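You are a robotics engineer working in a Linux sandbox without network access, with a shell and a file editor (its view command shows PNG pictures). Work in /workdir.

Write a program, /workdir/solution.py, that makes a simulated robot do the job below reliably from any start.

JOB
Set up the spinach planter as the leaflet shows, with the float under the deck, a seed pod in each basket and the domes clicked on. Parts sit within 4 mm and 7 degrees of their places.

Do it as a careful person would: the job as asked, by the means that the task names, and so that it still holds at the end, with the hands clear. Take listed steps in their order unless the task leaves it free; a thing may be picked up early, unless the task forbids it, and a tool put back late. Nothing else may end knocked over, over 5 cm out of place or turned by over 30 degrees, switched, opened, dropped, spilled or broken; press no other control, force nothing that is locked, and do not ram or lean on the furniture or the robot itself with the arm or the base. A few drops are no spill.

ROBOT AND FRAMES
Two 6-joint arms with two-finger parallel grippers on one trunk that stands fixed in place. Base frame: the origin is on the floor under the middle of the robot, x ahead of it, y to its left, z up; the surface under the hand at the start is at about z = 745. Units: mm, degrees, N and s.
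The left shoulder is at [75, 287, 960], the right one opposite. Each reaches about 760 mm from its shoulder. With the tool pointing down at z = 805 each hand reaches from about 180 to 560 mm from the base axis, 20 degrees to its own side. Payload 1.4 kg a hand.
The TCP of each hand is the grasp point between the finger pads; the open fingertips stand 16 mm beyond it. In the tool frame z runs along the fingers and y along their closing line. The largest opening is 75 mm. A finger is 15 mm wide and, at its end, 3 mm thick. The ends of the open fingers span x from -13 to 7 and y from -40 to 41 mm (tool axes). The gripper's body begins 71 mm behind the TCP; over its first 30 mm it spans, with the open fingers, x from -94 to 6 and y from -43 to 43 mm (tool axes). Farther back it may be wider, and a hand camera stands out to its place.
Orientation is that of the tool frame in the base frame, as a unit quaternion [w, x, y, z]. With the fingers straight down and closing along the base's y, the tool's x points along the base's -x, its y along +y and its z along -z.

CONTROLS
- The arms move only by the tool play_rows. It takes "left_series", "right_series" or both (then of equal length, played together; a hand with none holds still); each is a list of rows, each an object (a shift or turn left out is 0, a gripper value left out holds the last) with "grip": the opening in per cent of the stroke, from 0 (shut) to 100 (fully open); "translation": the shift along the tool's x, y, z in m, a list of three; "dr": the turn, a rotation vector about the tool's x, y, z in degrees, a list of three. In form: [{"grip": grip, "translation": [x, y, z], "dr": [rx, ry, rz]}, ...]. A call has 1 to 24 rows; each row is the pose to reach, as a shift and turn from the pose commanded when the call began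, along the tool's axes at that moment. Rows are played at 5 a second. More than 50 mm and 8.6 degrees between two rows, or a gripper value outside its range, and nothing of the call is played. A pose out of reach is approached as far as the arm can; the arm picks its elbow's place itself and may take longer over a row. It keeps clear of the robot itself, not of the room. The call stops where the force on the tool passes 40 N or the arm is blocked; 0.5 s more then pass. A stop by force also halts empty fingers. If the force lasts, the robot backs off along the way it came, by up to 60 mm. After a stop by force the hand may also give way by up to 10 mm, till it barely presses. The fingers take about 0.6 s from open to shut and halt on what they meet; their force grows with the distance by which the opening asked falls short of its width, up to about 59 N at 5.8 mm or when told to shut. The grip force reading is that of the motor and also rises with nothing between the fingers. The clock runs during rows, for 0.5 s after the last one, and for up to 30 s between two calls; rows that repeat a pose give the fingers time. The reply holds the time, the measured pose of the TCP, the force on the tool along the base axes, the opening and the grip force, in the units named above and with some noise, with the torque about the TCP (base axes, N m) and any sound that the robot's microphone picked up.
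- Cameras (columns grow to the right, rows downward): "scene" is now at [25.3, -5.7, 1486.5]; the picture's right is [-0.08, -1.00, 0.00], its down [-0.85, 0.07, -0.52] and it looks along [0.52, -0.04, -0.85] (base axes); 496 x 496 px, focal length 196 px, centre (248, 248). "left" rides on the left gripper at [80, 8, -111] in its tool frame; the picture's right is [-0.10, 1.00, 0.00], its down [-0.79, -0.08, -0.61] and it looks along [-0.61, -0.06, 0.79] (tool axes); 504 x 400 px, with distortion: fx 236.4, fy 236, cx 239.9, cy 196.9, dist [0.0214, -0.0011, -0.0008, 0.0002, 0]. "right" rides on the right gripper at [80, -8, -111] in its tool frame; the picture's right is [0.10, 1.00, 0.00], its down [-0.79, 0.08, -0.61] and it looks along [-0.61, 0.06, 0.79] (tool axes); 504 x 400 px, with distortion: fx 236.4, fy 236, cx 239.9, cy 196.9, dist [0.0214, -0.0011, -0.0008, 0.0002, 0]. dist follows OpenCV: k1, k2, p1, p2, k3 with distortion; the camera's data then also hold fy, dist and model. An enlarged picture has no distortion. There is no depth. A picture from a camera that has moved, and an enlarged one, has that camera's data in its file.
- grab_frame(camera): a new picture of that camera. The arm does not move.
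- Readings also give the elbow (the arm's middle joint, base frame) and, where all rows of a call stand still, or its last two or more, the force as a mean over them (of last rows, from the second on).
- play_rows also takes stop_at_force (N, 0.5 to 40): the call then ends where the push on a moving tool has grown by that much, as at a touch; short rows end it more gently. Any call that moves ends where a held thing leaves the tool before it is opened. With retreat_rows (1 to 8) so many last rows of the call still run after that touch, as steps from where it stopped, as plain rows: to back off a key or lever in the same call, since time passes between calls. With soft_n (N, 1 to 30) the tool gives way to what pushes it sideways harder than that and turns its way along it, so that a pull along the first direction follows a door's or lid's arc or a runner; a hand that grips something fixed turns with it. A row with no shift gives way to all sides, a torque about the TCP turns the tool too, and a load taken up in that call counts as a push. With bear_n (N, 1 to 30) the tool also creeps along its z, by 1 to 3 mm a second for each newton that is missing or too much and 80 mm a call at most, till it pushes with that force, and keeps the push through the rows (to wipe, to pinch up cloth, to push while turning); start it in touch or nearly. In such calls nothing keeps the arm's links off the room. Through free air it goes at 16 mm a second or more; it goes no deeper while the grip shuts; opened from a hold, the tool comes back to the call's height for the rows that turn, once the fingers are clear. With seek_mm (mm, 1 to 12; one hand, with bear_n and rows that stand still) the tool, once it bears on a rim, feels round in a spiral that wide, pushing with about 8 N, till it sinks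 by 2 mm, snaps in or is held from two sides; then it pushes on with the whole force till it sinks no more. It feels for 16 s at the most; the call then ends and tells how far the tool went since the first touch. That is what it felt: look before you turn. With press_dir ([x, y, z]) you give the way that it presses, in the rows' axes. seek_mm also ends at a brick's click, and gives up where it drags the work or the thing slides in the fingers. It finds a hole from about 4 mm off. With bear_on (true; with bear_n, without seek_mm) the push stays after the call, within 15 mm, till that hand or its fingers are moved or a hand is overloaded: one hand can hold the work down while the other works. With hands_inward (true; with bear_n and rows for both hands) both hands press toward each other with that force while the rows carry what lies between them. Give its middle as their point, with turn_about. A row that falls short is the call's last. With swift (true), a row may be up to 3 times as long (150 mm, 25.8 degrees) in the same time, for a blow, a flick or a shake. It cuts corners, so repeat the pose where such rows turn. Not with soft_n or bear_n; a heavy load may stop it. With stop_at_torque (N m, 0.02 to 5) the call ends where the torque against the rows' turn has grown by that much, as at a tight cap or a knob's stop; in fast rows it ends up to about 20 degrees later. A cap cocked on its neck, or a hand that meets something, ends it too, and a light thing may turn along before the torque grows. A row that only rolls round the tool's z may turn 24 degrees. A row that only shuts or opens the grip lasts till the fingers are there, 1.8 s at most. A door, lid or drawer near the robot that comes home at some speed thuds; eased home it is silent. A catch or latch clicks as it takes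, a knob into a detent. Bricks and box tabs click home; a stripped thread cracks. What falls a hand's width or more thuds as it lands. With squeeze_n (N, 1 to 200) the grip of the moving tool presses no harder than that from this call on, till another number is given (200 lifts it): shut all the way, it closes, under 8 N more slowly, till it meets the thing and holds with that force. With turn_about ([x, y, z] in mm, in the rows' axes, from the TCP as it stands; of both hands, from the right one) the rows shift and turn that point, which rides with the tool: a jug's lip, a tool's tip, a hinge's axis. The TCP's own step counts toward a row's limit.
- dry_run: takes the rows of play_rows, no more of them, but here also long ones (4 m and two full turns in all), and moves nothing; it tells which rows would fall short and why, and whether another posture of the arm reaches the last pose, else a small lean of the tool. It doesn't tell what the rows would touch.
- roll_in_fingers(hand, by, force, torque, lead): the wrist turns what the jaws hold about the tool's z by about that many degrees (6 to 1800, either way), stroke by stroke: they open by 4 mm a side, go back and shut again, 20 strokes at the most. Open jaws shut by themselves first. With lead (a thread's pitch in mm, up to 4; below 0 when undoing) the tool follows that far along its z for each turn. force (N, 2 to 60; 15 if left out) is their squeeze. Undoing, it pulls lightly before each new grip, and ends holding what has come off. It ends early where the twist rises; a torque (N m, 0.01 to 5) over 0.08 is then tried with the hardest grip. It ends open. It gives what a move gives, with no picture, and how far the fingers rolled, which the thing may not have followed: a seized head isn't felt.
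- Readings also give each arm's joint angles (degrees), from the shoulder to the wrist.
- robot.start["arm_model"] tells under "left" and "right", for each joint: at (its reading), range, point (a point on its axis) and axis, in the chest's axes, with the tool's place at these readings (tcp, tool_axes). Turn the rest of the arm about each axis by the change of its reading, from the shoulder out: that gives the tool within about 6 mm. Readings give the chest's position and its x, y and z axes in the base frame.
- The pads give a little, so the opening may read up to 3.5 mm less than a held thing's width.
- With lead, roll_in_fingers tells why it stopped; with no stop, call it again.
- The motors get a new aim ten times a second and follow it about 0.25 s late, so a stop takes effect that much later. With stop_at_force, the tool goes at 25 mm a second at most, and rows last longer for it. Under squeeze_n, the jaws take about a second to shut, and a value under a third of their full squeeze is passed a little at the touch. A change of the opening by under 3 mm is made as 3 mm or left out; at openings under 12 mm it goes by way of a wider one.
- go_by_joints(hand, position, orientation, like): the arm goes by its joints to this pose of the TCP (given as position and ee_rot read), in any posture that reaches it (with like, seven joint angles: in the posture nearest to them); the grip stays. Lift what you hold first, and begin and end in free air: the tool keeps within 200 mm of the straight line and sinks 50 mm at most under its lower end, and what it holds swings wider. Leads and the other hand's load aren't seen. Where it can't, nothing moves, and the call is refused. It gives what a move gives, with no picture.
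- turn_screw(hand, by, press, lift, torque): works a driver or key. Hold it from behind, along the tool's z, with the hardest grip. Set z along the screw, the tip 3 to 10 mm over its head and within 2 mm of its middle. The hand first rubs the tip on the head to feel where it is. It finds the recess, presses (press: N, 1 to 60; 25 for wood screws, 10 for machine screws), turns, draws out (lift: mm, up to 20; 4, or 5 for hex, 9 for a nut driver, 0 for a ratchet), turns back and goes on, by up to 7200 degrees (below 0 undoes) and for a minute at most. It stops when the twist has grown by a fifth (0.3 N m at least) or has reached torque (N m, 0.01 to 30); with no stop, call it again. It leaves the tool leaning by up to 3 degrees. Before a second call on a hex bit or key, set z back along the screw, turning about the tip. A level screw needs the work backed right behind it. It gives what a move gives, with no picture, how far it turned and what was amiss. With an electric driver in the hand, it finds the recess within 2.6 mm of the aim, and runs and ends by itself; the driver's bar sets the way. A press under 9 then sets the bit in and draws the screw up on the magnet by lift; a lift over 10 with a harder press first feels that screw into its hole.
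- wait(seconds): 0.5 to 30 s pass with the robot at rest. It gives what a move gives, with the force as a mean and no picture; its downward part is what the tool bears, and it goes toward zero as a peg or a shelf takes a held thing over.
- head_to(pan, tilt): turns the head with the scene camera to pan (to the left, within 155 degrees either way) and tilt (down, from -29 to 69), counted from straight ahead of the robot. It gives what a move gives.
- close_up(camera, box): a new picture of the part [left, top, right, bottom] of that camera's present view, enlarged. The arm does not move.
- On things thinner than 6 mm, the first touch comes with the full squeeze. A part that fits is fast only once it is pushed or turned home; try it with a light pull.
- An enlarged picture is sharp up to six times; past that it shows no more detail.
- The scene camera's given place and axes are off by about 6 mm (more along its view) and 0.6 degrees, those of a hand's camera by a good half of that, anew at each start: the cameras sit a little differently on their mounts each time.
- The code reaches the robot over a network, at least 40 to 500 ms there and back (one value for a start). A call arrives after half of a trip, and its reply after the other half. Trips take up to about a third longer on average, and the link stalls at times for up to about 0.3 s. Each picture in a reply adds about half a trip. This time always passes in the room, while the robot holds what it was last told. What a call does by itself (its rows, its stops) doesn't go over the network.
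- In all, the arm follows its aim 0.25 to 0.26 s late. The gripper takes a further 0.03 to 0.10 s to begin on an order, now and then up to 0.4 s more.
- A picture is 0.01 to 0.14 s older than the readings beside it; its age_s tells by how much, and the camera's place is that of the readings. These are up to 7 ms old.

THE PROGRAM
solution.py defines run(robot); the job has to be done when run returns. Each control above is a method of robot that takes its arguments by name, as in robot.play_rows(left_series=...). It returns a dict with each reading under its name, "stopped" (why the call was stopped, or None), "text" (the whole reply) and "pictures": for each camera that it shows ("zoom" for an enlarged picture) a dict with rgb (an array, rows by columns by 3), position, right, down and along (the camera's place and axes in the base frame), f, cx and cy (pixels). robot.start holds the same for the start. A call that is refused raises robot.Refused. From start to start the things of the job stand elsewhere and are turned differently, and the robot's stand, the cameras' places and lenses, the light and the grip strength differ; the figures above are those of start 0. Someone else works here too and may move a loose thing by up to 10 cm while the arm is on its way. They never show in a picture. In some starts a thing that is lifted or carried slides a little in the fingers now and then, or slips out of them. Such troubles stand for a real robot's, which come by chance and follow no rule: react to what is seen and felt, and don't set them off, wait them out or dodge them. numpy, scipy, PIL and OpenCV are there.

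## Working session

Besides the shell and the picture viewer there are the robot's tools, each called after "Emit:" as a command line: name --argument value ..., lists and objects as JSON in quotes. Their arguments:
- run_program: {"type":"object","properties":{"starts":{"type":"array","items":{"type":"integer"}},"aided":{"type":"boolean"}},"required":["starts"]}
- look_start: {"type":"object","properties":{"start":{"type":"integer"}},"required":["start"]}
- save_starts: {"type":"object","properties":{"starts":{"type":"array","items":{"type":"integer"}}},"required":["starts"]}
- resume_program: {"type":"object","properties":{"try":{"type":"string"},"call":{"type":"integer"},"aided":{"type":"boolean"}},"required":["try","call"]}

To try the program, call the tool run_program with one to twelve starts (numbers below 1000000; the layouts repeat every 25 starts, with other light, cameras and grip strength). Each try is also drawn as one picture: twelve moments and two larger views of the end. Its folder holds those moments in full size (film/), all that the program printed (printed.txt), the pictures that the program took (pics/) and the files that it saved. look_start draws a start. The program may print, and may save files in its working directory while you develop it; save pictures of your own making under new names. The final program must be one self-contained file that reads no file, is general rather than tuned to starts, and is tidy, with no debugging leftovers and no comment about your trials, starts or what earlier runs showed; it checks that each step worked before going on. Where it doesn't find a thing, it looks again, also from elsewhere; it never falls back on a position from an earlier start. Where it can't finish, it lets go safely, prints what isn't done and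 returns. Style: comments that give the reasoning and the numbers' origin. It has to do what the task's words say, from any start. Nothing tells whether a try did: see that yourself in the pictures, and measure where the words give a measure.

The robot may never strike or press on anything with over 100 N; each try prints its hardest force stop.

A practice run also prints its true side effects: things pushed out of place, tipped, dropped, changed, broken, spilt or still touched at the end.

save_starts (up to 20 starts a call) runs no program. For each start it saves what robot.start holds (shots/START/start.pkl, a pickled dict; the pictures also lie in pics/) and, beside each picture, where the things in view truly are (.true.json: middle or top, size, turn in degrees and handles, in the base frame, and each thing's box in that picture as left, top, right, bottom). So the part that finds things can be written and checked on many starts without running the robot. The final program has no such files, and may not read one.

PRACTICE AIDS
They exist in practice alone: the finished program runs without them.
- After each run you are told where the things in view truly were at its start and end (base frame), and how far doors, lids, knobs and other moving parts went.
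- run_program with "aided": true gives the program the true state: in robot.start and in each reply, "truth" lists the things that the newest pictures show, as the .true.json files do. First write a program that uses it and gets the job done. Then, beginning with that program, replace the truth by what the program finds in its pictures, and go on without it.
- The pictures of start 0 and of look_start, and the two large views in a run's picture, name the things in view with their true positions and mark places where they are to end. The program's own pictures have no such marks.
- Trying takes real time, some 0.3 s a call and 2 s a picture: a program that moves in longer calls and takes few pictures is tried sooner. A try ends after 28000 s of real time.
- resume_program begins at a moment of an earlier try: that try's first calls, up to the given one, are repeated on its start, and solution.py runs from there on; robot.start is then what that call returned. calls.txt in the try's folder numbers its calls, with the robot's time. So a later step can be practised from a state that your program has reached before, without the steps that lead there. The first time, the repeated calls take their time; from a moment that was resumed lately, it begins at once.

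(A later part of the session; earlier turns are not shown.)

```bash
cd /workdir && head -c 29000 src/70_job.py
```

```text
# ---------------------------------------------------------------------------
# The job
# ---------------------------------------------------------------------------
ATTEMPTS = 24
# After a part has caught on a rim it is aimed anew, then off to each side in turn, in shares of its play.
DITHER = np.array([(0, 0, 0), (0, 0, 0), (1, 0, 0), (-1, 0, 0), (0, 1, 0), (0, -1, 0)])


class Job:
    def __init__(self, robot):
        self.arms = {hand: Arm(robot, hand) for hand in HANDS}
        self.robot, self.scene = robot, None
        self.origin = None  # the pose from which the last part was taken
        self.letdowns = []  # the spots at which picking or setting down has failed
        self.tried = []     # the grasps that were used for the present seat

    # -- getting about ------------------------------------------------------
    def travel(self, arm, goal, opening=None, margin=22, park_other=True):
        """Take an arm to these joint angles by a clear route, the other arm out of the way."""
        other = self.arms[OTHER[arm.hand]]
        if park_other:
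            self.park(other)
        if not arm.aim_known:
            arm.take_aim()
        way = route(arm, goal, max(opening or 0, arm.opening), self.scene.room(more=other.solids() + other.burden()), margin)
        note("route", arm.hand, len(way), [forward(arm.hand, q)[:3, 3].round() for q in way[1:]]) if arm.held else 0  # dev
        arm.follow(arm.paced(way, 30 if arm.held else 40), opening)

    def park(self, arm):
        arm.local = np.eye(4)
        if abs(arm.q - PARK[arm.hand]).max() > 3:
            self.travel(arm, PARK[arm.hand], margin=35, park_other=False)

    def check(self, seat=None):
        for arm in self.arms.values():
            self.park(arm)
        return self.scene.check(seat)

    # -- getting to know the scene and the arms -----------------------------
    def prepare(self):
        for arm in self.arms.values():
            arm.follow(arm.paced([arm.q, PARK[arm.hand]], 40))
        self.scene = Scene(self.robot)
        for arm in self.arms.values():
            for _ in range(3):
                if self.calibrate(arm):
                    break
            else:
                raise Trouble(f"the {arm.hand} hand's camera does not show the tank")

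    def calibrate(self, arm):
        """Look at the tank from the postures that tell most about the arm's errors, and fit those."""
        scene, tank = self.scene, self.scene.tank
        decks = [thing for thing in scene.loose if thing.shape is DECK]
        target = Group([(TANK, np.eye(4))] + [(DECK, inv(tank) @ deck.pose) for deck in decks])
        middle, room, postures = apply(tank, (40, 0, 50)), scene.room(), []
        arm.forget()
        for roll, side, lean, distance in product((-100, -50, 0, 50, 100), (-30, 0, 30), (-40, -20, 0, 20), (260, 340)):
            R = turn(Z * heading(middle - BASE[arm.hand])) @ turn(vec(side, lean, 0)) @ tool_axes(roll)
            q = inverse(arm.hand, pose(middle - R @ (arm.mount[:3, 3] + distance * unit(vec(-0.25, 0, 1))), R))
            if arm.slack(q) > 8 and room.gaps(arm.balls(q, 75)).min() > 45:
                postures.append((q, arm.sensitivity(q, arm.camera(q), tank)[0] / vec(0.6, 0.6, 0.6, 0.15, 0.15, 0.15)[:, None]))
        for _ in range(min(11, len(postures))):
            gains = [np.linalg.slogdet(np.eye(6) + J @ arm.covariance @ J.T)[1] - 0.004 * abs(q - arm.q).max() for q, J in postures]
            self.travel(arm, postures.pop(int(np.argmax(gains)))[0], 75, margin=45)
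            view, starts = arm.look(), [tank]
            if len(arm.sightings) < 3:
                rolled = [pose(view.eye, turn(view.pose[:3, 2] * roll)) @ shifted(tank, -view.eye) for roll in range(-8, 9, 2)]
                starts = [T for T, _ in sorted((slide(view, target, T, 40, 2) for T in rolled), key=lambda s: -s[1])[:3]]
            prior = np.linalg.inv(4 * arm.doubt(view.angles, tank))
            fit = max((Fit(view, target, tank, prior, T, (8, 6, 4, 2.5, 2, 2)) for T in starts), key=lambda f: f.count)
            note("calib", arm.hand, fit.count, round(fit.support, 2), round(fit.weakest, 2), gap(tank, fit.pose))  # dev
            if fit.support > 0.7:
                arm.learn(view, fit, tank)
            if len(arm.sightings) == 7:
                break
        # All this is void if someone has moved the tank or the deck meanwhile.
        self.check()
        scene.survey()
        moves = [gap(tank, scene.tank)] + [gap(deck.pose, scene.last_seen[DECK]) for deck in decks]
        note(arm.errors, moves)  # dev
        return len(arm.sightings) >= 5 and all(norm(move[:3]) < 1.5 for move in moves)

    # -- looking ------------------------------------------------------------
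    def find_again(self, arm, thing):
        """The part as the hand camera shows it now; its neighbours are listed anew as well."""
        scene, shape, found = self.scene, thing.shape, []
        long = shape in (DECK, BAR, POST)
        view = arm.look(None if long else thing.middle + corners((-60, -60, 0), (60, 60, 1)), 0)
        if not long or shape is POST and thing.pose[2, 2] < 0.5:
            found = scene.search(view, thing)
        same = [t for t, quality in found if t.shape is shape and quality > 0.55 + norm(t.middle - thing.middle) / 400]
        same.sort(key=lambda t: norm(t.middle - thing.middle))
        if not same:  # what is long, or has no wood behind it, is found by its edges alone
            view.blockers = scene.solids(without=[thing])
            prior = spread((1.5, 1.5, 1), (0.6, 0.6, 1)) if scene.in_holder(thing) else spread((8, 8, 1.5), (0.5, 1, 2) if long else 2)
            start = thing.pose if long else slide(view, shape, thing.pose, 12 * view.scale(thing.middle))[0]
            fit = Fit(view, shape, thing.pose, prior, start, (8, 6, 4, 2.5, 2))
            note("edges", shape.name, round(fit.support, 2), round(fit.weakest, 2), fit.count, gap(thing.pose, fit.pose), off_truth(shape, fit.pose))  # dev
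            same = [Thing(shape, fit.pose)] * (fit.weakest > (0.35 if long else 0.55))
        if same and shape is DOME:
            same[0] = Thing(DOME, by_its_rim(view, same[0].pose))
        keep("again", view, shape, same[0].pose if same else thing.pose, arm)  # dev
        note("again", [(round(q, 2), off_truth(t.shape, t.pose)) for t, q in found])  # dev
        if not same:
            raise Trouble(f"the {shape.name} is not where it was seen")
        scene.loose.remove(thing)
        for neighbour in [t for t, quality in found if quality > 0.8] + same[:1]:
            scene.merge(neighbour)
        return same[0]

    def still_there(self, arm, thing):
        """A last look from close by, as someone may have moved the part."""
        view = arm.look(thing.points if thing.shape not in (DECK, BAR, POST) else None)
        view.blockers = self.scene.solids(without=[thing])
        fit = Fit(view, thing.shape, thing.pose, spread(1.5, 1.5 if thing.shape is not POST else 0.5), reaches=(8, 5, 3, 2))
        keep("close", view, thing.shape, fit.pose, arm)  # dev
        note("close", round(fit.support, 2), round(fit.weakest, 2), fit.count, round(fit.surprise, 1), gap(thing.pose, fit.pose), off_truth(thing.shape, fit.pose))  # dev
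        if fit.support < 0.45:
            raise Trouble(f"the {thing.shape.name} is no longer under the hand")

    def see_held(self, arm, view, close):
        """Refit the held part's pose in the fingers, from `close` by or from the head.

        Mostly the part is where it was gripped, and the picture adds little. It is taken to have
        slid or swung between the pads only if its edges fit clearly better so.
        """
        shape, tool, error = arm.held.shape, arm.tool, 0.3 if close else 0.7  # mm to which the view knows the tool
        model = Rim(arm.held.pose[1, :2]) if shape is DOME else shape
        expected, axes, pad = tool @ arm.held.pose, np.kron(np.eye(2), tool[:3, :3]), tool @ pose(PAD)
        still = axes @ arm.held_doubt @ axes.T + np.linalg.inv(spread(error, error / 5))
        depth = depth_doubt(view, expected[:3, 3])
        if shape is DOME:  # a pinched rim is neither quite round nor flat
            depth = 9 * depth + np.linalg.inv(spread(0.8, 1.3))
        fit = best = Fit(view, model, expected, np.linalg.inv(still + depth), reaches=(5, 3, 2, 2))
        keep("held", view, shape, fit.pose, arm) if fit.samples < (12 if shape is POST else 20) else 0  # dev
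        if fit.samples < (12 if shape is POST else 20):
            note("held unseen", fit.samples, off_truth(shape, expected))  # dev
            return
        starts, reach = [(expected, (14, 10, 6, 4, 2.5, 2))], 1
        if fit.weakest < 0.5:
            coarse, reach = view.coarse(pad[:3, 3], 1.0), 2
            swung = [pad @ pose(R=turn(Y * degrees)) @ inv(pad) @ expected for degrees in range(-40, 41, 4)]
            tried = sorted((slide(coarse, shape, T, 14 * coarse.scale(pad[:3, 3])) for T in swung), key=lambda s: -s[1])
            starts += [(T, (6, 4, 2.5, 2)) for T, _ in tried[:3]] + [(T, starts[0][1]) for T in swung[::2] if shape is DOME]
        slid = still + reach ** 2 * np.linalg.inv(spread_about(pad, expected, (5, 1, 5), (3, 8, 3)))
        other = max((Fit(view, model, expected, np.linalg.inv(slid + depth), *start) for start in starts),
                    key=lambda f: (f.support + f.weakest) * min(f.samples / fit.samples + 0.3, 1) - f.surprise / 100)
        note("held", round(fit.support, 2), round(fit.weakest, 2), fit.count, round(fit.surprise, 1), gap(expected, fit.pose), "slid", round(other.support, 2), round(other.weakest, 2), gap(expected, other.pose), off_truth(shape, fit.pose))  # dev
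        better = other.support + other.weakest > fit.support + fit.weakest + 0.3 or fit.surprise > other.surprise + 12
        if better and other.support > 0.75 and other.count > fit.samples / 2 and (close or fit.support < 0.6 or fit.weakest < 0.25):
            best = other
            note("TAKEN as slid", off_truth(shape, best.pose))  # dev
        keep("held", view, shape, best.pose, arm)  # dev
        if best.support > 0.5:
            T, doubt = best.with_doubt(still if best is fit else slid, UNMODELLED + depth)
            arm.held, arm.held_doubt = Thing(shape, inv(tool) @ T), axes.T @ doubt @ axes
        elif shape not in (DECK, BAR, POST) and fit.samples >= 30 and max(fit.support, other.support) < 0.35:
            raise BadGrip(f"the {shape.name} is not seen where the fingers should have it")

    def backdrop(self, shape):
        """The solids against which a held part's edges are not trusted."""
        return [] if shape in (DECK, BAR, DOME) else self.scene.solids()

    def glance_at_held(self, arm):
        """By the hand's own camera, which cannot make out what is right before it, as a post's top is."""
        points = arm.held.points
        view = arm.look(apply(arm.tool, np.vstack([points[points[:, 2] > -60], PAD])))
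        view.fingers += self.backdrop(arm.held.shape)
        self.see_held(arm, view, True)

    def take_bearings(self, arm):
        """The calibration leaves up to 3 mm. The hand camera's sight of the planter removes that, for this posture."""
        view, tank = arm.look(), self.scene.tank
        view.blockers, doubt = arm.burden(), 4 * arm.doubt(view.angles, tank)
        fit = Fit(view, self.scene.planter(), tank, np.linalg.inv(doubt), reaches=(8, 6, 4, 2.5, 2))
        keep("bearings", view, TANK, fit.pose, arm)  # dev
        before = arm.tool @ pose(PAD)  # dev
        if fit.support > 0.65 and fit.count > 40:
            arm.local = tank @ inv(fit.with_doubt(doubt, depth_doubt(view, apply(arm.tool, PAD), 0.004))[0]) @ arm.local
        note("bearings", round(fit.support, 2), round(fit.weakest, 2), fit.count, gap(before, arm.tool @ pose(PAD)), arm.held and off_truth(arm.held.shape, arm.tool @ arm.held.pose))  # dev
        if fit.support < 0.3 and fit.samples > 60:
            raise Trouble("the tank is not under the hand")

    def oversee(self, arm):
        """By the scene camera: how far the tank has been moved, and where a long part is beside it."""
        scene = self.scene
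        view = scene.tank_view(np.vstack([solid.points for solid in arm.burden()] + [arm.tool[:3, 3]]))
        view.blockers = arm.solids() + arm.burden()
        moved = scene.find_tank(view) if len(Trace(view, scene.planter(), scene.tank).points) > 50 else 0.0
        if arm.held and arm.held.shape in (DECK, BAR):
            view.blockers, view.fingers = scene.assembly(TANK.walls), arm.solids()
            self.see_held(arm, view, False)
        elif arm.held:  # dev
            view.blockers, view.fingers = scene.assembly(), arm.solids()  # dev
            keep("over", view, arm.held.shape, arm.tool @ arm.held.pose, arm)  # dev
        return moved

    # -- picking ------------------------------------------------------------
    def plan(self, seat, things, gently=True):
        """The best (arm, thing, grasp, stance) for bringing one of these things to a seat.

        If there is none, the fingers may push the small parts beside it out of their way.
        """
        scene, best, limit = self.scene, None, np.inf
        grasps = [g._replace(cost=g.cost + 2 * sum(alike(g.pose, T) for T in self.tried)) for g in grasps_of(seat.shape)]
        small = [] if gently else [thing for thing in scene.loose if thing.shape in (BASKET, POD, DOME)]
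        places = {hand: placing(arm, seat, scene.tank, grasps, scene.room()) for hand, arm in self.arms.items()}
        picks = [(arm, thing, picking(arm, thing, grasps, scene.room(without=small + [thing])))
                 for arm in self.arms.values() for thing in things]
        for arm, thing, pick in picks:
            limit, i = best_grasp(pick, places[arm.hand], limit)
            if i is not None:
                best = arm, thing, grasps[i], pick.best(i)
        # A part that lies the wrong way up for both hands is passed from one to the other. Which height
        # the first hand takes decides whether the second has room, so each height is tried.
        own, heights = np.array([g.cost for g in grasps]) / 2 + 8, np.round([apply(g.pose, PAD)[2] / 8 for g in grasps])
        for arm, thing, pick in picks if isinstance(seat.shape, Lathe) and limit > 14 else ():
            for height in np.unique(heights):
                order = [i for i in np.argsort(own + pick.bounds.min(1)) if heights[i] == height][:20]
                for i in sorted(order, key=lambda i: own[i] + pick.best(i).cost)[:2]:
                    first = own[i] + pick.best(i).cost
                    for cost, _ in second_grasps(grasps[i], places[OTHER[arm.hand]])[:1] if first < limit else ():
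                        if first + cost < limit:
                            limit, best = first + cost, (arm, thing, grasps[i], pick.best(i))
        if best is None and gently:
            return self.plan(seat, things, False)
        if best is None:
            raise Trouble(f"no way to bring a {seat.shape.name} to its place")
        note("plan", best[0].hand, round(limit, 1), best[1].middle, "tilt", round(angle(best[1].pose[:3, 2], Z)), "q", best[0].roughly(best[3].tool).round(), best[3].opening, "hold", apply(best[2].pose, PAD), round(angle(best[2].pose[:3, 2], -Z)))  # dev
        return best

    def letdowns_at(self, point):
        return sum(norm(spot - point) < 15 for spot in self.letdowns)

    def candidates(self, shape):
        """The parts of one kind that have let the hand down least often."""
        if all(self.letdowns_at(thing.middle) >= 3 for thing in self.scene.loose if thing.shape is shape):
            self.sweep(shape)
        counts = {thing: self.letdowns_at(thing.middle) for thing in self.scene.loose if thing.shape is shape}
        if not counts:
            raise Trouble(f"no {shape.name} is in sight")
        return [thing for thing, count in counts.items() if count == min(counts.values())]

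    def sweep(self, shape):
        """Look for a part with the hand cameras, from all over the bench."""
        scene, known = self.scene, [thing.middle for thing in self.scene.loose]
        for arm in self.arms.values() if isinstance(shape, Lathe) else ():
            for x, y in ((280, 470), (430, 470), (430, 250), (280, 250), (280, 30), (430, 30)):
                at = vec(x, y * SIDE[arm.hand], 950)
                q = arm.roughly(pose(at, tool_axes(heading(at - BASE[arm.hand]), 5)))
                if arm.slack(q) > 2 and scene.room().gaps(arm.balls(q, 75)).min() > 20:
                    self.travel(arm, q, 75)
                    new = [thing for thing, quality in scene.search(arm.look())
                           if quality > 0.6 and all(norm(thing.middle - middle) > 22 for middle in known)]
                    for thing in new:
                        scene.merge(thing)
                    if any(thing.shape is shape for thing in new):
                        return

    def pick(self, seat):
        shape = seat.shape
        arm, thing, grasp, stance = self.plan(seat, self.candidates(shape))
        self.letdowns.append(thing.middle)
        # The hand camera is best at placing the part from close to the posture in which it is taken.
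        for _ in range(3):
            self.travel(arm, arm.solve(backed(stance.tool, STANDOFF)), stance.opening)
            arm, thing, grasp, stance = self.plan(seat, [self.find_again(arm, thing)])
            step = gap(arm.tool, backed(stance.tool, STANDOFF))
            if norm(step[:3]) < 20 and norm(step[3:]) < 18:
                break
        else:
            self.travel(arm, arm.solve(backed(stance.tool, STANDOFF)), stance.opening)
        arm.glide(backed(stance.tool, STANDOFF - 10), backed(stance.tool, 32), grip=stance.opening)
        self.still_there(arm, thing)
        self.tried.append(grasp.pose)
        # Gripped rightly, a round part reads 0.5 to 3 mm less than its width; more means that it is askew.
        self.take(arm, shape, grasp, stance.tool, len(self.tried) / 2 - 0.2 if isinstance(shape, Lathe) else 4)
        self.origin = thing.pose
        self.scene.loose.remove(thing)
        arm.glide(shifted(stance.tool, rise_of(thing, self.scene.room()) * Z), speed=8)
        self.letdowns.pop()
        return arm

    def take(self, arm, shape, grasp, tool, excess=4):
        """Go in and shut the fingers on a part for which `tool` is the right pose."""
        arm.glide(tool, speed=8)
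        note("reach", gap(tool @ pose(PAD), arm.tool @ pose(PAD)))  # dev
        if norm(apply(arm.tool, PAD) - apply(tool, PAD)) > 8:
            raise Trouble(f"the fingers met something on their way to the {shape.name}")
        arm.settle(tool, PAD, vec(2.5, 2.5, 2, 3, 3, 1.5 if shape in (DECK, BAR) else 3), 3)
        arm.grip(0, squeeze_n=shape.squeeze)
        note("grip", gap(tool @ pose(PAD), arm.tool @ pose(PAD)), "width", arm.opening, round(grasp.width))  # dev
        if not -6 < arm.opening - grasp.width < excess:
            raise Trouble(f"the fingers closed to {arm.opening:.0f} mm on the {shape.name}")
        # The pads centre the part between them and square it; along their faces it stays as it stood.
        off = gap(pose(PAD), inv(arm.tool) @ tool @ pose(PAD)) * (1, 0, 1, 0, 1, 0)
        arm.held, arm.held_width = Thing(shape, nudged(pose(PAD), off) @ pose(-PAD) @ inv(grasp.pose)), arm.opening
        arm.held_doubt = np.linalg.inv(spread_about(pose(PAD), arm.held.pose, (1, 0.5, 1), (1, 1.5, 1)))

    def hand_over(self, giver, seat):
        """Pass the held part to the other hand, over the board behind the tank."""
        scene, taker, shape = self.scene, self.arms[OTHER[giver.hand]], seat.shape
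        place = placing(taker, seat, scene.tank, grasps_of(shape), scene.room())
        first = Grasp(inv(giver.held.pose), giver.opening, 0)
        tool, grasp = meeting(giver, taker, second_grasps(first, place), scene.room(), apply(scene.tank, (110, 0, 180)))
        self.travel(giver, giver.solve(tool))
        self.glance_at_held(giver)
        tool = giver.tool @ giver.held.pose @ grasp.pose
        note("meet", tool[:3, 3], giver.q, taker.solve(tool), "hold", apply(grasp.pose, PAD), round(angle(grasp.pose[:3, 2], -Z)))  # dev
        self.travel(taker, taker.solve(backed(tool, STANDOFF)), grasp.width + 18, park_other=False)
        # So far from where they were calibrated, the arms disagree by some millimetres: the taker looks itself.
        T = giver.tool @ giver.held.pose
        view = taker.look(apply(T, shape.skin), 35)
        view.blockers = giver.solids()
        fit = Fit(view, shape, T, spread(3, 2), reaches=(8, 6, 4, 2.5, 2))
        keep("passed", view, shape, fit.pose, taker)  # dev
        note("passed", round(fit.support, 2), round(fit.weakest, 2), fit.count, gap(T, fit.pose), off_truth(shape, fit.pose))  # dev
        if fit.support > 0.5 and fit.count > 20:
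            tool = fit.with_doubt(np.linalg.inv(fit.prior), depth_doubt(view, T[:3, 3], 0.03))[0] @ grasp.pose
        taker.glide(backed(tool, 30))
        self.take(taker, shape, grasp, tool)
        taker.held_doubt = 4 * taker.held_doubt
        giver.held = None
        giver.grip(first.width + 14)
        giver.glide(backed(giver.tool, 50))
        self.park(giver)
        return taker

    # -- placing ------------------------------------------------------------
    def orient(self, arm, seat):
        """Choose which way the held part is to face in its seat, as round ones may face any way.

        Returns the height and the opening at which to let go, or None if the hand cannot get there.
        """
        scene, held = self.scene, arm.held
        stance = placing(arm, seat, scene.tank, [Grasp(inv(held.pose), arm.opening + 1, 0)], scene.room()).best(0)
        if stance.tool is None:
            return None
        T = inv(scene.tank @ seat.pose) @ stance.tool @ held.pose
        arm.held = Thing(held.shape, held.pose @ pose(R=T[:3, :3].T))
        return T[2, 3], stance.opening

    def tool_for(self, arm, T):
        """The tool's pose that puts the held part at T in the tank's frame."""
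        return self.scene.tank @ T @ inv(arm.held.pose)

    def lookout(self, arm, seat):
        """A posture beside the seat at which the held part shows against wood; rather behind the tank,
        where a part that slips out stays on the bench."""
        view, room, solids, options = copy(arm.whole), self.scene.room(), self.scene.solids(), []
        view.pose, view.fingers = arm.mount, hand_solids(arm.opening)
        points = apply(arm.held.pose, Trace(view, arm.held.shape, arm.held.pose).points)
        for aside, along, up in product((0, 60, 80, 105, 130, -60, -80), (0, -50, 50), (HOVER, HOVER + 20)):
            tool = self.tool_for(arm, shifted(seat.gates[0], (aside, along, up)))
            q = arm.roughly(tool)
            if len(points) and arm.slack(q) > 2 and room.gaps(arm.balls(q, arm.opening)).min() > 10:
                eye = apply(tool, view.eye)
                lost = np.any([solid.hides(eye, 3 * apply(tool, points) - 2 * eye) for solid in solids], 0).mean()
                options.append((5 * lost + (abs(aside) + abs(along)) / 100 + (aside < 0) + up / 50 + arm.strain(q) / 2, tool))
        return arm.solve(min(options, key=lambda o: o[0])[1] if options else self.tool_for(arm, shifted(seat.gates[0], HOVER * Z)))

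    def miss(self, arm, T):
        """By how much the ends of the held part lie beside and above where pose T has them."""
        ends = arm.held.shape.ends
        off = apply(inv(self.scene.tank) @ arm.tool @ arm.held.pose, ends) - apply(T, ends)
        return np.hypot(off[:, 0], off[:, 1]).max(), off[:, 2].max()

    def catches(self, arm, seat, T, allowed):
        """Lower the part to T; the soft arm stops short where it catches. Up to 3.9 mm above the seat
        doesn't count: a dome that has entered stops 2.3 mm high, and one on its basket's rim 5 mm."""
        arm.glide(self.tool_for(arm, T), speed=6)
        if arm.held.shape in (DECK, BAR):  # a long part swings in the fingers instead
            self.oversee(arm)
        note("lower", np.round(self.miss(arm, T), 1), arm.reply[arm.hand + "_force"], off_truth(arm.held.shape, arm.tool @ arm.held.pose))  # dev
        return self.miss(arm, T)[1] > allowed and self.miss(arm, seat.pose)[1] > 3.9

    def lower(self, arm, seat, T):
        if self.catches(arm, seat, T, 4.5) or self.miss(arm, T)[0] > seat.play + 4:
            aside, short = self.miss(arm, T)
            raise Caught(f"the {seat.shape.name} ended {short:.0f} mm above and {aside:.0f} mm beside its place")

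    def wiggle(self, arm, tool):
        """Two small circles, bearing on a rim with 2 or 3 N: a part drops in from 3 mm off."""
        steps = np.arange(19)
        radii = 4 * np.minimum(1, np.minimum(steps + 1, steps[::-1]) / 3)
        arm.follow([arm.solve(shifted(tool, turn(Z * 40 * k) @ X * r)) for k, r in zip(steps, radii)])
        note("wiggled", gap(tool, arm.tool), arm.held and off_truth(arm.held.shape, arm.tool @ arm.held.pose))  # dev

    def line_up(self, arm, seat, gate):
        long = seat.shape in (DECK, BAR)
        tolerance = vec(seat.play / 2, seat.play / 2, 2, 0.6 if long else 1, 1, 0.3 if long else 5)
        for _ in range(3):
            arm.settle(self.tool_for(arm, gate), arm.held.pose[:3, 3], tolerance)
            moved = self.oversee(arm)
            note("lined", np.round(self.miss(arm, gate), 1), round(moved, 1))  # dev
            if moved > 8:
                raise Trouble("the tank has been moved")
            if not 0.7 * seat.play < self.miss(arm, gate)[0] < 8:
                break
        if self.miss(arm, gate)[0] > seat.play + 2 or self.miss(arm, gate)[1] > 5:
            raise Trouble(f"the {seat.shape.name} does not come into line")

    def place(self, arm, seat, aside):
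        if not self.orient(arm, seat) and isinstance(seat.shape, Lathe):
            arm = self.hand_over(arm, seat)
        if self.orient(arm, seat):
            self.travel(arm, self.lookout(arm, seat))
            self.glance_at_held(arm)
            self.oversee(arm)
        way = self.orient(arm, seat)
        if not way:
            raise BadGrip(f"the {seat.shape.name} sits askew in the fingers")
        note("place", "q", arm.q.round(), way)  # dev
        self.insert(arm, seat._replace(pose=shifted(seat.pose, aside), gates=[shifted(T, aside) for T in seat.gates]), *way)

    def insert(self, arm, seat, drop, opening):
        """Bring the held part down through its gates, and let go `drop` mm above its seat."""
        gates = seat.gates
        self.travel(arm, arm.solve(self.tool_for(arm, shifted(gates[0], HOVER * Z))), margin=8)
        arm.glide(self.tool_for(arm, gates[0]), speed=8)
        if seat.play < 5:
            if seat.shape not in (DECK, BAR) and abs(seat.pose[0, 3]) < 50:  # these hide the tank from the hand camera
                self.take_bearings(arm)
            self.line_up(arm, seat, gates[0])
        for above, gate in zip(gates, gates[1:]):
            self.lower(arm, seat, shifted(above, (gate - above)[2, 3] * Z))
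            self.line_up(arm, seat, gate)
        if seat.rim:
            past = shifted(seat.pose, max(seat.rim - 6, drop) * Z)
            if self.catches(arm, seat, past, 3):
                self.wiggle(arm, self.tool_for(arm, past))
            if seat.rim - 14 > drop:
                self.lower(arm, seat, shifted(seat.pose, (seat.rim - 14) * Z))
        self.lower(arm, seat, shifted(seat.pose, drop * Z))
        self.let_go(arm, opening)

    def let_go(self, arm, opening):
        """The fingers first open just a little, so that a part that was under strain stays between them."""
        self.scene.last_seen[arm.held.shape], arm.held = arm.tool @ arm.held.pose, None
        arm.grip(min(arm.opening + 5, opening), opening)
        arm.glide(backed(arm.tool, STANDOFF))

    def click_home(self, seat, allowed):
        """Press a dome down with shut fingertips till it clicks, which takes about 15 N.

        Returns False, without pressing, if its top stands more than `allowed` mm high: it is askew then.
        """
        def askew():
            arm.glide(shifted(tool, -4 * Z), speed=5)
            note("touch", arm.hand, arm.q.round(), gap(tool @ pose(TIP), arm.tool @ pose(TIP)), in_tank(DOME, scene.tank @ seat.pose))  # dev
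            return (apply(arm.tool, TIP) - apply(tool, TIP))[2] > allowed

        scene, top = self.scene, seat.shape.height * Z
        # At a lean of 10 degrees the push runs through the wrist's axis. The lower corner of the tips touches.
        tips = [grasp_at(top, tool_axes(0, lean), 0, abs(lean - 10) / 15, TIP) for lean in range(5, 41, 5)]
        room = scene.room()
        choices = [(tip.cost + stances.best(i).cost, arm, stances.best(i).tool) for arm in self.arms.values()
                   for stances in [Stances(arm, DOME, scene.tank @ seat.pose, tips, room, 20, [(3, 0
```

```bash
cd /workdir && tail -c +29001 src/70_job.py
```

```text
, 0)])] for i, tip in enumerate(tips)]
        _, arm, tool = min(choices, key=lambda choice: choice[0])
        if tool is None:
            raise Trouble("no way to press the dome")
        tool = inv(scene.tank) @ shifted(tool, -3 * Z)
        self.travel(arm, arm.solve(scene.tank @ shifted(tool, 25 * Z)), 0)
        if self.oversee(arm) > 8:
            raise Trouble("the tank has been moved")
        self.take_bearings(arm)
        tool, clicks = scene.tank @ tool, arm.clicks
        arm.glide(shifted(tool, 6 * Z), speed=8)
        arm.settle(shifted(tool, 6 * Z), TIP, vec(1.5, 1.5, 2, 3, 3, 5))
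        if askew():
            self.wiggle(arm, shifted(tool, -2 * Z))
            if askew():
                arm.glide(shifted(tool, 25 * Z))
                return False
        q = arm.solve(shifted(tool, -2 * Z))
        for forces in ((4, 8, 12, 15), (18,), (21,), (24,), (27,)):
            arm.follow([q] * len(forces), push=forces)
            note("push", forces[-1], gap(tool @ pose(TIP), arm.tool @ pose(TIP)), arm.reply[arm.hand + "_force"], off_truth(seat.shape, scene.tank @ seat.pose))  # dev
            if arm.clicks > clicks:
                break
        arm.follow([q] * 3, push=np.array([2, 1, 0]) * forces[-1] / 3, rest=0)
        arm.glide(shifted(tool, 25 * Z))
        return True

    def lift_off(self, seat):
        """Take a dome that sits askew off its basket and set it down. The pod keeps it near its seat."""
        scene = self.scene
        arm, _, grasp, stance = self.plan(seat, [Thing(DOME, scene.tank @ shifted(seat.pose, 3 * Z))])
        self.travel(arm, arm.solve(backed(stance.tool, STANDOFF)), stance.opening)
        if self.oversee(arm) > 3:
            raise Trouble("the tank has been moved")
        self.take(arm, DOME, grasp, stance.tool, 8)
        arm.glide(shifted(stance.tool, 35 * Z), speed=6)
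        self.origin = scene.tank @ pose((100, seat.pose[1, 3], 0))
        self.put_down(arm)

    # -- when things go wrong -----------------------------------------------
    def draw_back(self):
        """Free the hands: empty ones back along the fingers, one that holds a part upwards."""
        for arm in sorted(self.arms.values(), key=lambda arm: bool(arm.held)):
            if abs(arm.q - PARK[arm.hand]).max() > 3:
                if not arm.held and arm.opening > 3 and arm.reply[arm.hand + "_gripper_force"] > 4:
                    arm.grip(arm.opening + 14)
                up = rise_of(Thing(arm.held.shape, arm.tool @ arm.held.pose), self.scene.room()) if arm.held else 0
                goals = [shifted(arm.tool, up * Z)] * bool(up) + [backed(arm.tool, mm) for mm in (50, 25)]
                for goal in [goal for goal in goals if arm.slack(arm.roughly(goal)) > 0][:1]:
                    arm.glide(goal, speed=8)

    def put_down(self, arm):
        """Set the held part back where it came from, or on the nearest free spot of the board."""
        scene, shape = self.scene, arm.held.shape
        arm.local = np.eye(4)
        axes = [self.origin[:3, :3]] if shape in (DECK, BAR) else [
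            turn(Z * yaw) @ turn(Y * tilt) for tilt in POSTURES[shape][::-1 if shape is POST else 1]
            for yaw in range(0, 360, 45 if tilt % 180 else 360)]
        spots = apply(scene.board.pose, [(x, y, 0) for x in range(-90, 131, 55) for y in range(-330, 331, 55)])
        poses = [pose(spot - R @ shape.middle * (1, 1, 0) - (shape.balls[:, :3] @ R[2] - shape.balls[:, 3]).min() * Z, R)
                 for spot in sorted(spots, key=lambda spot: norm(spot - self.origin[:3, 3])) for R in axes]
        room = scene.room()
        for T in [self.origin] + poses:
            in_holder = T is self.origin and scene.in_holder(Thing(shape, T))
            free = in_holder or room.gaps(balls_at(T, shape.balls))[2:].min() > (2 if T is self.origin else 25)
            if free and self.letdowns_at(T[:3, 3]) < 2:
                at = inv(scene.tank) @ T
                spot = Seat(shape, at, [shifted(at, 45 * Z)], 1.7, (2, 5), 40) if in_holder else Seat(shape, at, [shifted(at, 15 * Z)], 8, (2, 5, 8))
                way = self.orient(arm, spot)
                if way:
                    self.letdowns.append(T[:3, 3])
                    self.insert(arm, spot, *way)
                    return self.letdowns.pop()
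        raise Trouble(f"no free spot for the {shape.name}")

    # -- the leaflet's steps ------------------------------------------------
    def seats(self):
        """The seats in the leaflet's order. Each is worked out from how the parts before it have come to sit."""
        def seat(shape, T, heights, play, drops, rim=None):
            return Seat(shape, T, [shifted(T, height * Z) for height in heights], play, drops, rim)

        def fitted(shape):
            return [thing.pose for thing in self.scene.fitted if thing.shape is shape]

        yield seat(FLOAT, pose((0, FLOAT_Y, FLOOR_Z)), (70, 16), 2.5, (2, 4, 7), 13)
        # The deck goes over the float's rod first, wherever that stands, and then into the tank's rim.
        rod = apply(fitted(FLOAT)[0], FLOAT.height * Z) - FLOAT_Y * Y
        yield Seat(DECK, pose(LEDGE_Z * Z), [pose(rod + 4 * Z), pose((0, 0, TANK_HEIGHT + 4))], 1.4, (0, 3), 8)
        # Each arm fills the row from its far end, so that it need not reach over what is there.
        holes = [level(fitted(DECK)[0] @ pose(y * Y), 0) for y in HOLES_Y]
        for T in holes[::-1]:
            yield seat(BASKET, shifted(T, BASKET_Z * Z), (44,), 4, (3, 5, 7, 9))
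        for T in holes[::-1]:
            yield seat(POD, shifted(T, POD_Z * Z), (55,), 4, (4, 7, 10, 13, 17, 22))
        for T in holes:
            yield seat(DOME, shifted(T, DOME_Z * Z), (22, 10), 2.2, (-2,), 5.6)
        for y in (SOCKET_Y, -SOCKET_Y):
            yield seat(POST, pose((0, y, POST_Z)), (55,), 1.7, (2, 5), 50)
        left, right = (apply(T, POST.height * Z) for T in fitted(POST))
        yield seat(BAR, pose((left + right) / 2 * (1, 1, 0) + BAR_Z * Z, turn(Z * (heading(left - right) - 90))), (29,), 1.5, (2, 5))

    def carrier(self):
        return next((arm for arm in self.arms.values() if arm.held), None)

    def clicks(self):
        return sum(arm.clicks for arm in self.arms.values())

    def aim(self, seat, caught):
        """How far beside its seat a part is aimed: a dome at its basket, and any part by turns."""
        under = [thing.pose - seat.pose for thing in self.scene.fitted if thing.shape is BASKET and seat.shape is DOME]
        rounds, step = divmod(caught, len(DITHER))
        return seat.play * DITHER[step] * (1, 2.5)[rounds % 2] + min([D[:3, 3] * (1, 1, 0) for D in under], key=norm, default=0)

    def fill(self, seat):
        """Bring a part into its seat and see that it is there, taking what happens as it comes."""
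        caught, failures, presses, lifts, clicks, upset, self.tried = 0, 0, 0, 0, self.clicks(), None, []
        for _ in range(ATTEMPTS):
            try:
                if upset:
                    self.draw_back()
                    if self.carrier() and not isinstance(upset, Caught):
                        self.check()
                upset = None
                if not self.carrier():
                    thing, failures = self.check(seat), 0
                    if thing and (seat.shape is not DOME or self.clicks() > clicks):
                        return self.scene.accept(thing)
                    if thing and presses == 3:
                        print("A dome sits level and was pressed hard three times, but no click was heard.")
                        return self.scene.accept(thing)
                    if thing and self.click_home(seat, 3.2 + 0.6 * lifts):
                        presses += 1
                    elif thing:
                        lifts, presses = lifts + 1, 0
                        self.lift_off(seat)
                    if thing:
                        continue
                    self.scene.survey()
                    self.pick(seat)
                    clicks, presses = self.clicks(), 0
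                if failures < (6 if seat.shape is POST else 4):
                    self.place(self.carrier(), seat, self.aim(seat, caught))
                else:  # a new grip may go better
                    self.put_down(self.carrier())
            except (Trouble, ValueError) as trouble:
                print(f"{trouble}; trying again")
                dev_trace(trouble)  # dev
                caught, upset = caught + isinstance(trouble, Caught), trouble
                failures += 6 if isinstance(trouble, BadGrip) else 1
        raise Trouble(f"a {seat.shape.name} is still not in its place")

    def give_up(self):
        """Leave nothing in the fingers and the hands clear, as far as that can be done."""
        steps = [self.draw_back] + [lambda arm=arm: self.put_down(arm) for arm in self.arms.values() if arm.held]
        for step in steps + [lambda arm=arm: self.park(arm) for arm in self.arms.values()]:
            try:
                step()
            except Trouble as trouble:
                print(trouble)


def run(robot):
    job = Job(robot)
    try:
        dev_start(job) or job.prepare()  # dev
        job.prepare()  # final
        for seat in job.seats():
            if dev_skip(job, seat):  # dev
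                continue  # dev
            job.fill(seat)
        print("The planter is set up.")
    except Trouble as trouble:
        print(f"Giving up: {trouble}.")
        print("Not done:", ", ".join(shape.name for shape in job.scene.wanted) if job.scene else "everything")
        if job.scene:
            job.give_up()
```

```bash
cd /workdir && cat src/50_scene.py
```

```text
# ---------------------------------------------------------------------------
# Finding things in pictures
# ---------------------------------------------------------------------------
WORK_LOW, WORK_HIGH = vec(130, -760), vec(800, 760)  # the part of the bench that the hands can reach


def corners(low, high):
    return box(*zip(low, high)).points


def level(T, z):
    return pose((T[0, 3], T[1, 3], z), turn(Z * heading(T[:3, 0])))


def disc(diameter):
    return cv2.getStructuringElement(cv2.MORPH_ELLIPSE, (2 * int(diameter / 2) + 1,) * 2)


def top_view(view, T, low, high, mm):
    """The picture as if seen square on to the x-y plane of T; rows run along x, columns along y."""
    x, y = np.meshgrid(np.arange(low[0], high[0], mm), np.arange(low[1], high[1], mm), indexing="ij")
    return view.colours(view.project(apply(T, np.stack([x, y, 0 * x], -1))))


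def find_long_part(view, shape, height, feet, yaws):
    """The best fit of a long, level part anywhere on the bench, by the edges of its face at `height`.

    feet lists the levels on which it may stand. The search compares the directions of edges, as
    their strength changes with the light.
    """
    mm, found = 2.0, []
    rows = shape.outline(vec(0, 0, 2000))
    rows = rows[abs(rows[:, 2] - height) < 6]
    shown = copy(view)
    shown.smooth = np.pad(1 - np.float32(view.silhouette(view.blockers))[1:-1, 1:-1], 1)[..., None].repeat(3, -1)
    for foot in feet:
        image, known = (top_view(v, pose((foot + height) * Z), WORK_LOW, WORK_HIGH, mm) for v in (view, shown))
        layers = []
        for tone in np.unique(rows[:, 9:12], axis=0):
            slope = np.dstack(np.gradient(cv2.GaussianBlur(logs(image) @ tone, (0, 0), 1.2)))
            layers.append((rows[(rows[:, 9:12] == tone).all(1)],
                           np.float32(known[..., :1] * slope / np.hypot(np.linalg.norm(slope, axis=-1, keepdims=True), 0.05))))
        for yaw in yaws:
            R, score = turn(Z * yaw), 0
            half = (abs(rows[:, :3] @ R.T).max(0)[:2] / mm).astype(int) + 2
            for some, layer in layers:
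                mask = np.zeros((*2 * half + 1, 2), np.float32)
                np.add.at(mask, tuple((np.round(some[:, :3] @ R[:2].T / mm).astype(int) + half).T), -some[:, 6:9] @ R[:2].T)
                score = score + cv2.matchTemplate(layer, mask, cv2.TM_CCORR)
            best = np.unravel_index(score.argmax(), score.shape)
            found.append((score.max(), pose(np.r_[WORK_LOW + (best + half) * mm, foot], R)))
    found.sort(key=lambda f: -f[0])
    note("long", [(round(s / len(rows), 2), T[:2, 3].round(), round(heading(T[:3, 0]))) for s, T in found[:4]])  # dev
    fits = [Fit(view, shape, T, spread((20, 20, 8), (tilt, tilt, 4)), reaches=(8, 6, 4, 2.5, 2))
            for _, T in found[:4] for tilt in (0.6, 8)]
    return max(fits, key=lambda f: f.count * (1 + f.weakest))


def find_holder(view, spots, holes):
    """The best fit of the holder, with posts in these holes, within 100 mm along x and 50 along y of some poses."""
    kit, found = Group([(HOLDER, np.eye(4))] + [(POST, T) for T in holes]), []
    shifts = np.array([(x, y, 0) for x in range(-102, 103, 3) for y in range(-51, 52, 3)], float)
    for T in spots:
        score = scan(view, kit, T, shifts)
        found.append(Fit(view, kit, shifted(T, shifts[score.argmax()]), spread((5, 5, 1), (0.3, 0.3, 3))))
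    return max(found, key=lambda f: f.count)


class Board:
    """The board under the tank, whose edges show as thin dark lines, and the bench round it.

    It is sought square to a guessed pose; `plainness` tells how well its side edges show so.
    """

    def __init__(self, views, guess):
        low, high, across, along = vec(-290, -520), vec(160, 520), 0, 0
        for view in views:
            grey = logs(top_view(view, guess, low, high, 1.0)).mean(-1)
            dark = cv2.GaussianBlur(grey, (0, 0), 3.0) - grey
            across = np.maximum(across, np.median(dark[150:430], 0))
            along = np.maximum(along, np.percentile(np.diff(grey[:, 160:880], axis=0), 25, axis=1))
        width = int(2 * BOARD_HALF[1])
        both = across[:-width] + across[width:]
        # The front edge is the last step up from the shaded front face before the tank's own.
        x, y = low + BOARD_HALF + (100 + along[100:150].argmax(), both.argmax())
        self.pose, self.plainness = guess @ pose((x, y, 0)), both.max()
        self.solids = [box((0, 2000), (-2000, 2000), (0, BENCH_Z)),
                       box(*zip(-BOARD_HALF, BOARD_HALF), (-20, 0)).at(self.pose)]

    def inside(self, points):
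        """How far points lie within the board's outline."""
        return (BOARD_HALF - abs(apply(inv(self.pose), points)[..., :2])).min(-1)

    def rests(self, shape, R, view, pixel):
        """The poses of a part with axes R and its middle at a pixel: on the board, on the bench, or
        tipped over the edge between. The edge is known to about 4 mm. Each comes with its tilt's doubt."""
        high, low = (standing(shape, R, view, pixel, z) for z in (BOARD_Z, BENCH_Z))
        skin = apply(low, shape.skin)
        foot, middle = skin[skin[:, 2] < BENCH_Z + 4], apply(standing(shape, R, view, pixel, BENCH_Z + 5), shape.middle)
        poses = [(high, 1.0)] * bool(self.inside(apply(high, shape.middle)) > -4)
        poses += [(low, 1.0)] * bool(self.inside(skin[skin[:, 2] < BOARD_Z]).max() < 4)
        local = apply(inv(self.pose), middle)[:2]
        k = (BOARD_HALF - abs(local)).argmin()
        outward = self.pose[:3, k] * np.sign(local[k])
        span = np.ptp(foot @ outward)
        if span > 30 and -span / 2 - 4 < self.inside(middle) < 4:
            tip = turn(np.cross(Z, outward) * np.degrees(np.arcsin((BOARD_Z - BENCH_Z) / (0.88 * span))))
            poses.append((standing(shape, tip @ R, view, pixel, BENCH_Z), 4.0))
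        return poses or [(low, 3.0)]


def standing(shape, R, view, pixel, ground):
    """The pose of a round part with axes R that touches the ground and has its middle at a pixel."""
    height = -((shape.skin - shape.middle) @ R[2]).min()
    return pose(view.on_plane(pixel, ground + height) - R @ shape.middle, R)


def find_rim(view, T):
    """A dome looks much the same either way up, but for its bright rim when that faces the eye.

    Returns T moved to where such a ring shows, and how plainly it does (-1 to 1; 0 if it faces away).
    """
    if angle(view.eye - T[:3, 3], -T[:3, 2]) > 68:
        return T, 0.0
    shifts = np.array(list(product(np.arange(-8, 8.1, 0.7), np.arange(-8, 8.1, 0.7), [0])))
    inside, on, outside = (logs(view.colours(view.project(apply(T, circle((0, 0, 0), r, ANY)[:, :3]) + shifts[:, None]))) @ RIM
                           for r in (18.8, 21.2, 23.6))
    ridge = np.tanh((on - np.maximum(inside, outside)) / 0.05).mean(1)
    return shifted(T, shifts[ridge.argmax()] * (ridge.max() > 0.2)), float(ridge.max())


def by_its_rim(view, T):
    """A dome's pose refitted to its rim, if that shows; it may be tipped any way over something."""
    middle = pose(apply(T, DOME.middle))
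    up = swing(T[:3, 2], Z * np.sign(T[2, 2])) if abs(T[2, 2]) > 0.7 else np.eye(3)
    turns = [np.eye(3)] + [turn(turn(Z * yaw) @ Y * tilt) @ up for tilt in (10, 20, 30) for yaw in range(0, 360, 45)]
    starts = [middle @ pose(R=R) @ inv(middle) @ T for R in turns]
    fit = max((Fit(view, Rim(), start, spread(5, 8), reaches=(12, 8, 5, 3, 2, 2)) for start in starts),
              key=lambda f: f.count - f.surprise / 2)
    note("rim", round(fit.support, 2), fit.count, round(fit.surprise, 1), gap(T, fit.pose), off_truth(DOME, fit.pose))  # dev
    if fit.support < 0.72 or fit.count < 25:
        return T
    # The ring's size says less about its distance than the ground does.
    ray, ground = unit(fit.pose[:3, 3] - view.eye), apply(T, DOME.skin)[:, 2].min()
    return shifted(fit.pose, ray * np.clip((ground - apply(fit.pose, DOME.skin)[:, 2].min()) / ray[2], -4, 4) / 2)


# How each round part can come to rest: the angles of its axis from the vertical.
POSTURES = {BASKET: (0, 180, 75), POD: (0, 180, 84), DOME: (0, 180, 90), FLOAT: (0, 99), POST: (0, 90)}


class Search:
    """The loose round parts that a view shows on the wood.

    Each pixel's colour, compared with the wood round it, speaks for or against each kind of part.
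    Silhouettes in every posture are matched to that; the best are then fitted to the edges.
    """

    def __init__(self, view, board, known):
        self.view, self.board = view, board
        pixels = np.stack(np.meshgrid(np.arange(view.size[0]), np.arange(view.size[1])), -1)
        self.ground = view.on_plane(pixels, BOARD_Z)
        down = view.ray(pixels)[..., 2] < -0.2
        self.mm = view.scale(view.on_plane(view.size * (0.5, 0.4), BOARD_Z + 20))  # pixels per mm
        covered = cv2.dilate(view.silhouette(known + view.fingers), disc(5 * self.mm)) > 0
        rgb = logs(view.smooth)
        features = np.stack([rgb[..., 1], rgb[..., 0] - rgb[..., 1], rgb[..., 1] - rgb[..., 2]], -1)
        wood = down & ~covered & (features[..., 1] > 0.18) & (features[..., 2] > 0.08)
        usual = np.median(features[wood], 0) if wood.any() else vec(4.7, 0.35, 0.4)
        off = features - usual
        wood &= (abs(off[..., 1]) < 0.17) & ((off[..., 0] > -0.2) | (off[..., 2] > -0.1))
        weight = wood.astype(np.float32) + 1e-3
        blur = (int(70 * self.mm) | 1,) * 2
        local = cv2.blur(np.float32(off * wood[..., None]), blur) / cv2.blur(weight, blur)[..., None]
        bright, red, yellow = np.moveaxis(off - local, -1, 0)
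        # Against the wood, in log units: pods and baskets are 0.3 to 0.9 darker and 0.25 less yellow
        # (shadows keep their yellow), domes and white are 0.25 less red, the float's rod 0.7 more.
        dark = np.minimum((-yellow - 0.09) / 0.08, (-bright - 0.12) / 0.15)
        pale = np.minimum((-red - 0.13) / 0.06, (bright + 0.35) / 0.15)
        rod, white = (red - 0.25) / 0.12, np.minimum(pale, bright / 0.1 + 0.5)
        # The evidence for each of a shape's solids; blobs in the last one start the search.
        self.evidence = {BASKET: [dark, dark], POD: [np.minimum(dark, (red + 0.26) / 0.05)], DOME: [pale], POST: [pale],
                         FLOAT: [np.maximum(white, -0.4), rod]}
        self.evidence = {shape: np.float32(np.clip(e, -1, 1)) for shape, e in self.evidence.items()}
        self.other = ~wood & ~covered & down
        # The bench ends 60 mm before the board, and the floor beyond it is dark too.
        self.open = np.ones_like(covered)
        self.close(covered | ~down | (self.ground[..., 0] < board.pose[0, 3] - BOARD_HALF[0] - 50))

    def close(self, pixels):
        """Leave out pixels that are hidden or explained; they count a little against any part."""
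        self.open &= ~pixels
        for layers in self.evidence.values():
            layers[:, pixels] = -0.2

    def all(self, shapes):
        """Every part in view as (shape, pose, quality), the plainest first."""
        found = []
        for kinds, size in (((FLOAT,), 3), ((BASKET, POD), 15), ((DOME,), 24), ((POST,), 8)):
            if set(kinds) & set(shapes):
                seeds = cv2.blur(self.evidence[kinds[0]][-1], (int(size * self.mm) | 1,) * 2)
                seeds *= ((self.ground[..., :2] > WORK_LOW) & (self.ground[..., :2] < WORK_HIGH)).all(-1)
                for _ in range(14):
                    _, top, _, seed = cv2.minMaxLoc(seeds * self.open)
                    if top < 0.45:
                        break
                    best = self.explain(kinds, vec(*seed))
                    cv2.circle(seeds, seed, int(20 * self.mm), 0, -1)
                    if best and best[2] > 0.5:
                        found.append(best)
                        self.close(cv2.dilate(self.view.silhouette(placed(*best[:2])), disc(3 * self.mm)) > 0)
        return found

    def explain(self, shapes, seed):
        """The shape, pose and quality that best account for the blob at this pixel."""
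        matches = []
        for shape in shapes:
            for tilt in POSTURES[shape]:
                yaws = range(0, 360, 12 if shape.height < 90 else 6) if tilt % 180 else (0,)
                tried = [self.match(shape, turn(Z * yaw) @ turn(Y * tilt), seed) for yaw in yaws]
                tried.sort(key=lambda m: -m[0])
                matches += tried[:1] + [m for m in tried if m[2][:, 2] @ tried[0][2][:, 2] < 0][:1]
        most = max(m[0] for m in matches)
        fits = [self.refine(shape, *rest) for gain, shape, R, pixel in matches if gain > max(0.55 * most, 0)
                for rest in self.board.rests(shape, R, self.view, pixel)]
        return max(fits, key=lambda f: f[2], default=None)

    def match(self, shape, R, seed):
        """How much evidence a silhouette can cover near the seed, and the pixel of its middle then."""
        T = standing(shape, R, self.view, seed, (BOARD_Z + BENCH_Z) / 2)
        pixels = self.view.project(apply(T, shape.skin[::5]))
        corner = np.floor(pixels.min(0)) - 3
        size = np.minimum(np.ceil(pixels.max(0)) + 4 - corner, 400)
        masks = np.float32(self.masks(shape, T, size, corner))
        reach = int(min(0.75 * shape.height * self.view.scale(apply(T, shape.middle)), 150))
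        gain = sum(cv2.matchTemplate(self.cut(evidence, corner - reach, size + 2 * reach), mask, cv2.TM_CCORR)
                   for evidence, mask in zip(self.evidence[shape], masks))
        # The silhouette has to cover the seed.
        covers = self.cut(masks.sum(0)[::-1, ::-1], corner + size - 1 - seed - reach, gain.shape[::-1], 0.0)
        _, top, _, at = cv2.minMaxLoc(np.where(covers > 0, gain, -1e9))
        return top, shape, R, seed + at - reach

    def masks(self, shape, T, *window):
        """The pixels of each of a shape's solids; the nearer one counts where they overlap."""
        masks = [self.view.silhouette([solid], *window) for solid in placed(shape, T)]
        front = masks[-1 if (self.view.eye - T[:3, 3]) @ T[:3, 2] > 0 else 0]
        return [mask > 0 if mask is front else mask > front for mask in masks]

    def cut(self, image, corner, size, outside=-0.2):
        """A window of an image; what lies outside the picture counts a little against."""
        move = np.float32([[1, 0, -corner[0]], [0, 1, -corner[1]]])
        return cv2.warpAffine(image, move, tuple(int(v) for v in size), flags=cv2.INTER_NEAREST, borderValue=outside)

    def refine(self, shape, T, tilt):
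        """Fit the edges, with the part resting on the ground; the quality is 1 for a perfect match."""
        view = self.view
        T, ridge = find_rim(view, T) if shape is DOME else (T, 0)
        pivot, tilt = pose(apply(T, shape.middle), turn(Z * heading(T[:3, 2]))), tilt + 5 * (ridge > 0.2)
        fit = Fit(view, shape, T, spread_about(pivot, T, (8, 8, 1 + tilt / 3), (tilt, tilt, 12)), reaches=(6, 4, 3, 2))
        T = fit.pose
        masks = self.masks(shape, T)
        mask = np.uint8(sum(masks))
        rim = (cv2.dilate(mask, disc(8 * self.mm)) > cv2.dilate(mask, disc(2 * self.mm))) & self.open
        inside = (mask > 0) & self.open
        if inside.sum() < 0.5 * mask.sum() or not rim.any() or not view.within(view.project(apply(T, shape.middle)), 12 * self.mm + 4):
            return shape, T, 0.0
        layers = self.evidence[shape]
        agreement = (sum(e[m & inside].sum() for e, m in zip(layers, masks)) / inside.sum() + 1) / 2
        agreement -= (layers[:, rim].max(0) > 0).mean()
        # Most parts stand upright. A float that stands looks much like one that lies and points away.
        usual = (0.1 if shape is FLOAT else 0.04) * (T[2, 2] > 0.9) - 0.04 * (shape is DOME and abs(T[2, 2]) < 0.5)
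        return shape, T, float(fit.support + agreement) / 2 + usual + 0.3 * ridge - 0.005 * min(fit.surprise, 20)

    def clutter(self):
        """Solids for what is wider than any part, such as the leaflet; they are left out of the search."""
        other = cv2.morphologyEx(np.uint8(self.other & self.open), cv2.MORPH_CLOSE, disc(7 * self.mm))
        wide = cv2.dilate(cv2.erode(other, disc(78 * self.mm)), disc(110 * self.mm)) & other
        count, labels = cv2.connectedComponents(wide)
        solids = []
        for patch in (labels == i for i in range(1, count)):
            points = np.minimum(self.ground[patch][:, :2], WORK_HIGH + 400)
            outline = cv2.approxPolyDP(cv2.convexHull(np.float32(points)), 4, True)[:, 0]
            if patch.sum() > (60 * self.mm) ** 2 and len(outline) > 2 and np.median(self.evidence[BASKET][0][patch]) < 0:
                # A patch that stretches far away from the camera is something upright.
                top = 350 if np.ptp(points[:, 0]) > 260 else 40
                solids.append(Solid([(x, y, BENCH_Z + z) for x, y in outline for z in (0, top)]))
                self.close(patch)
        return solids


class Head:
    """The scene camera. It stays put, and the tank fixes its true pose."""

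    def __init__(self, robot):
        self.robot, self.correction = robot, np.eye(4)
        robot.head_to(pan=0, tilt=58)
        robot.wait(seconds=0.5)
        self.whole = View(robot.grab_frame(camera="scene")["pictures"]["scene"])

    def look(self, points, margin=4):
        view = take(self.robot, "scene", self.whole, points, margin)
        view.pose = self.correction @ view.given
        return view

    def anchor(self, seen, truth):
        self.correction = truth @ inv(seen) @ self.correction
        self.whole.pose = self.correction @ self.whole.given
```

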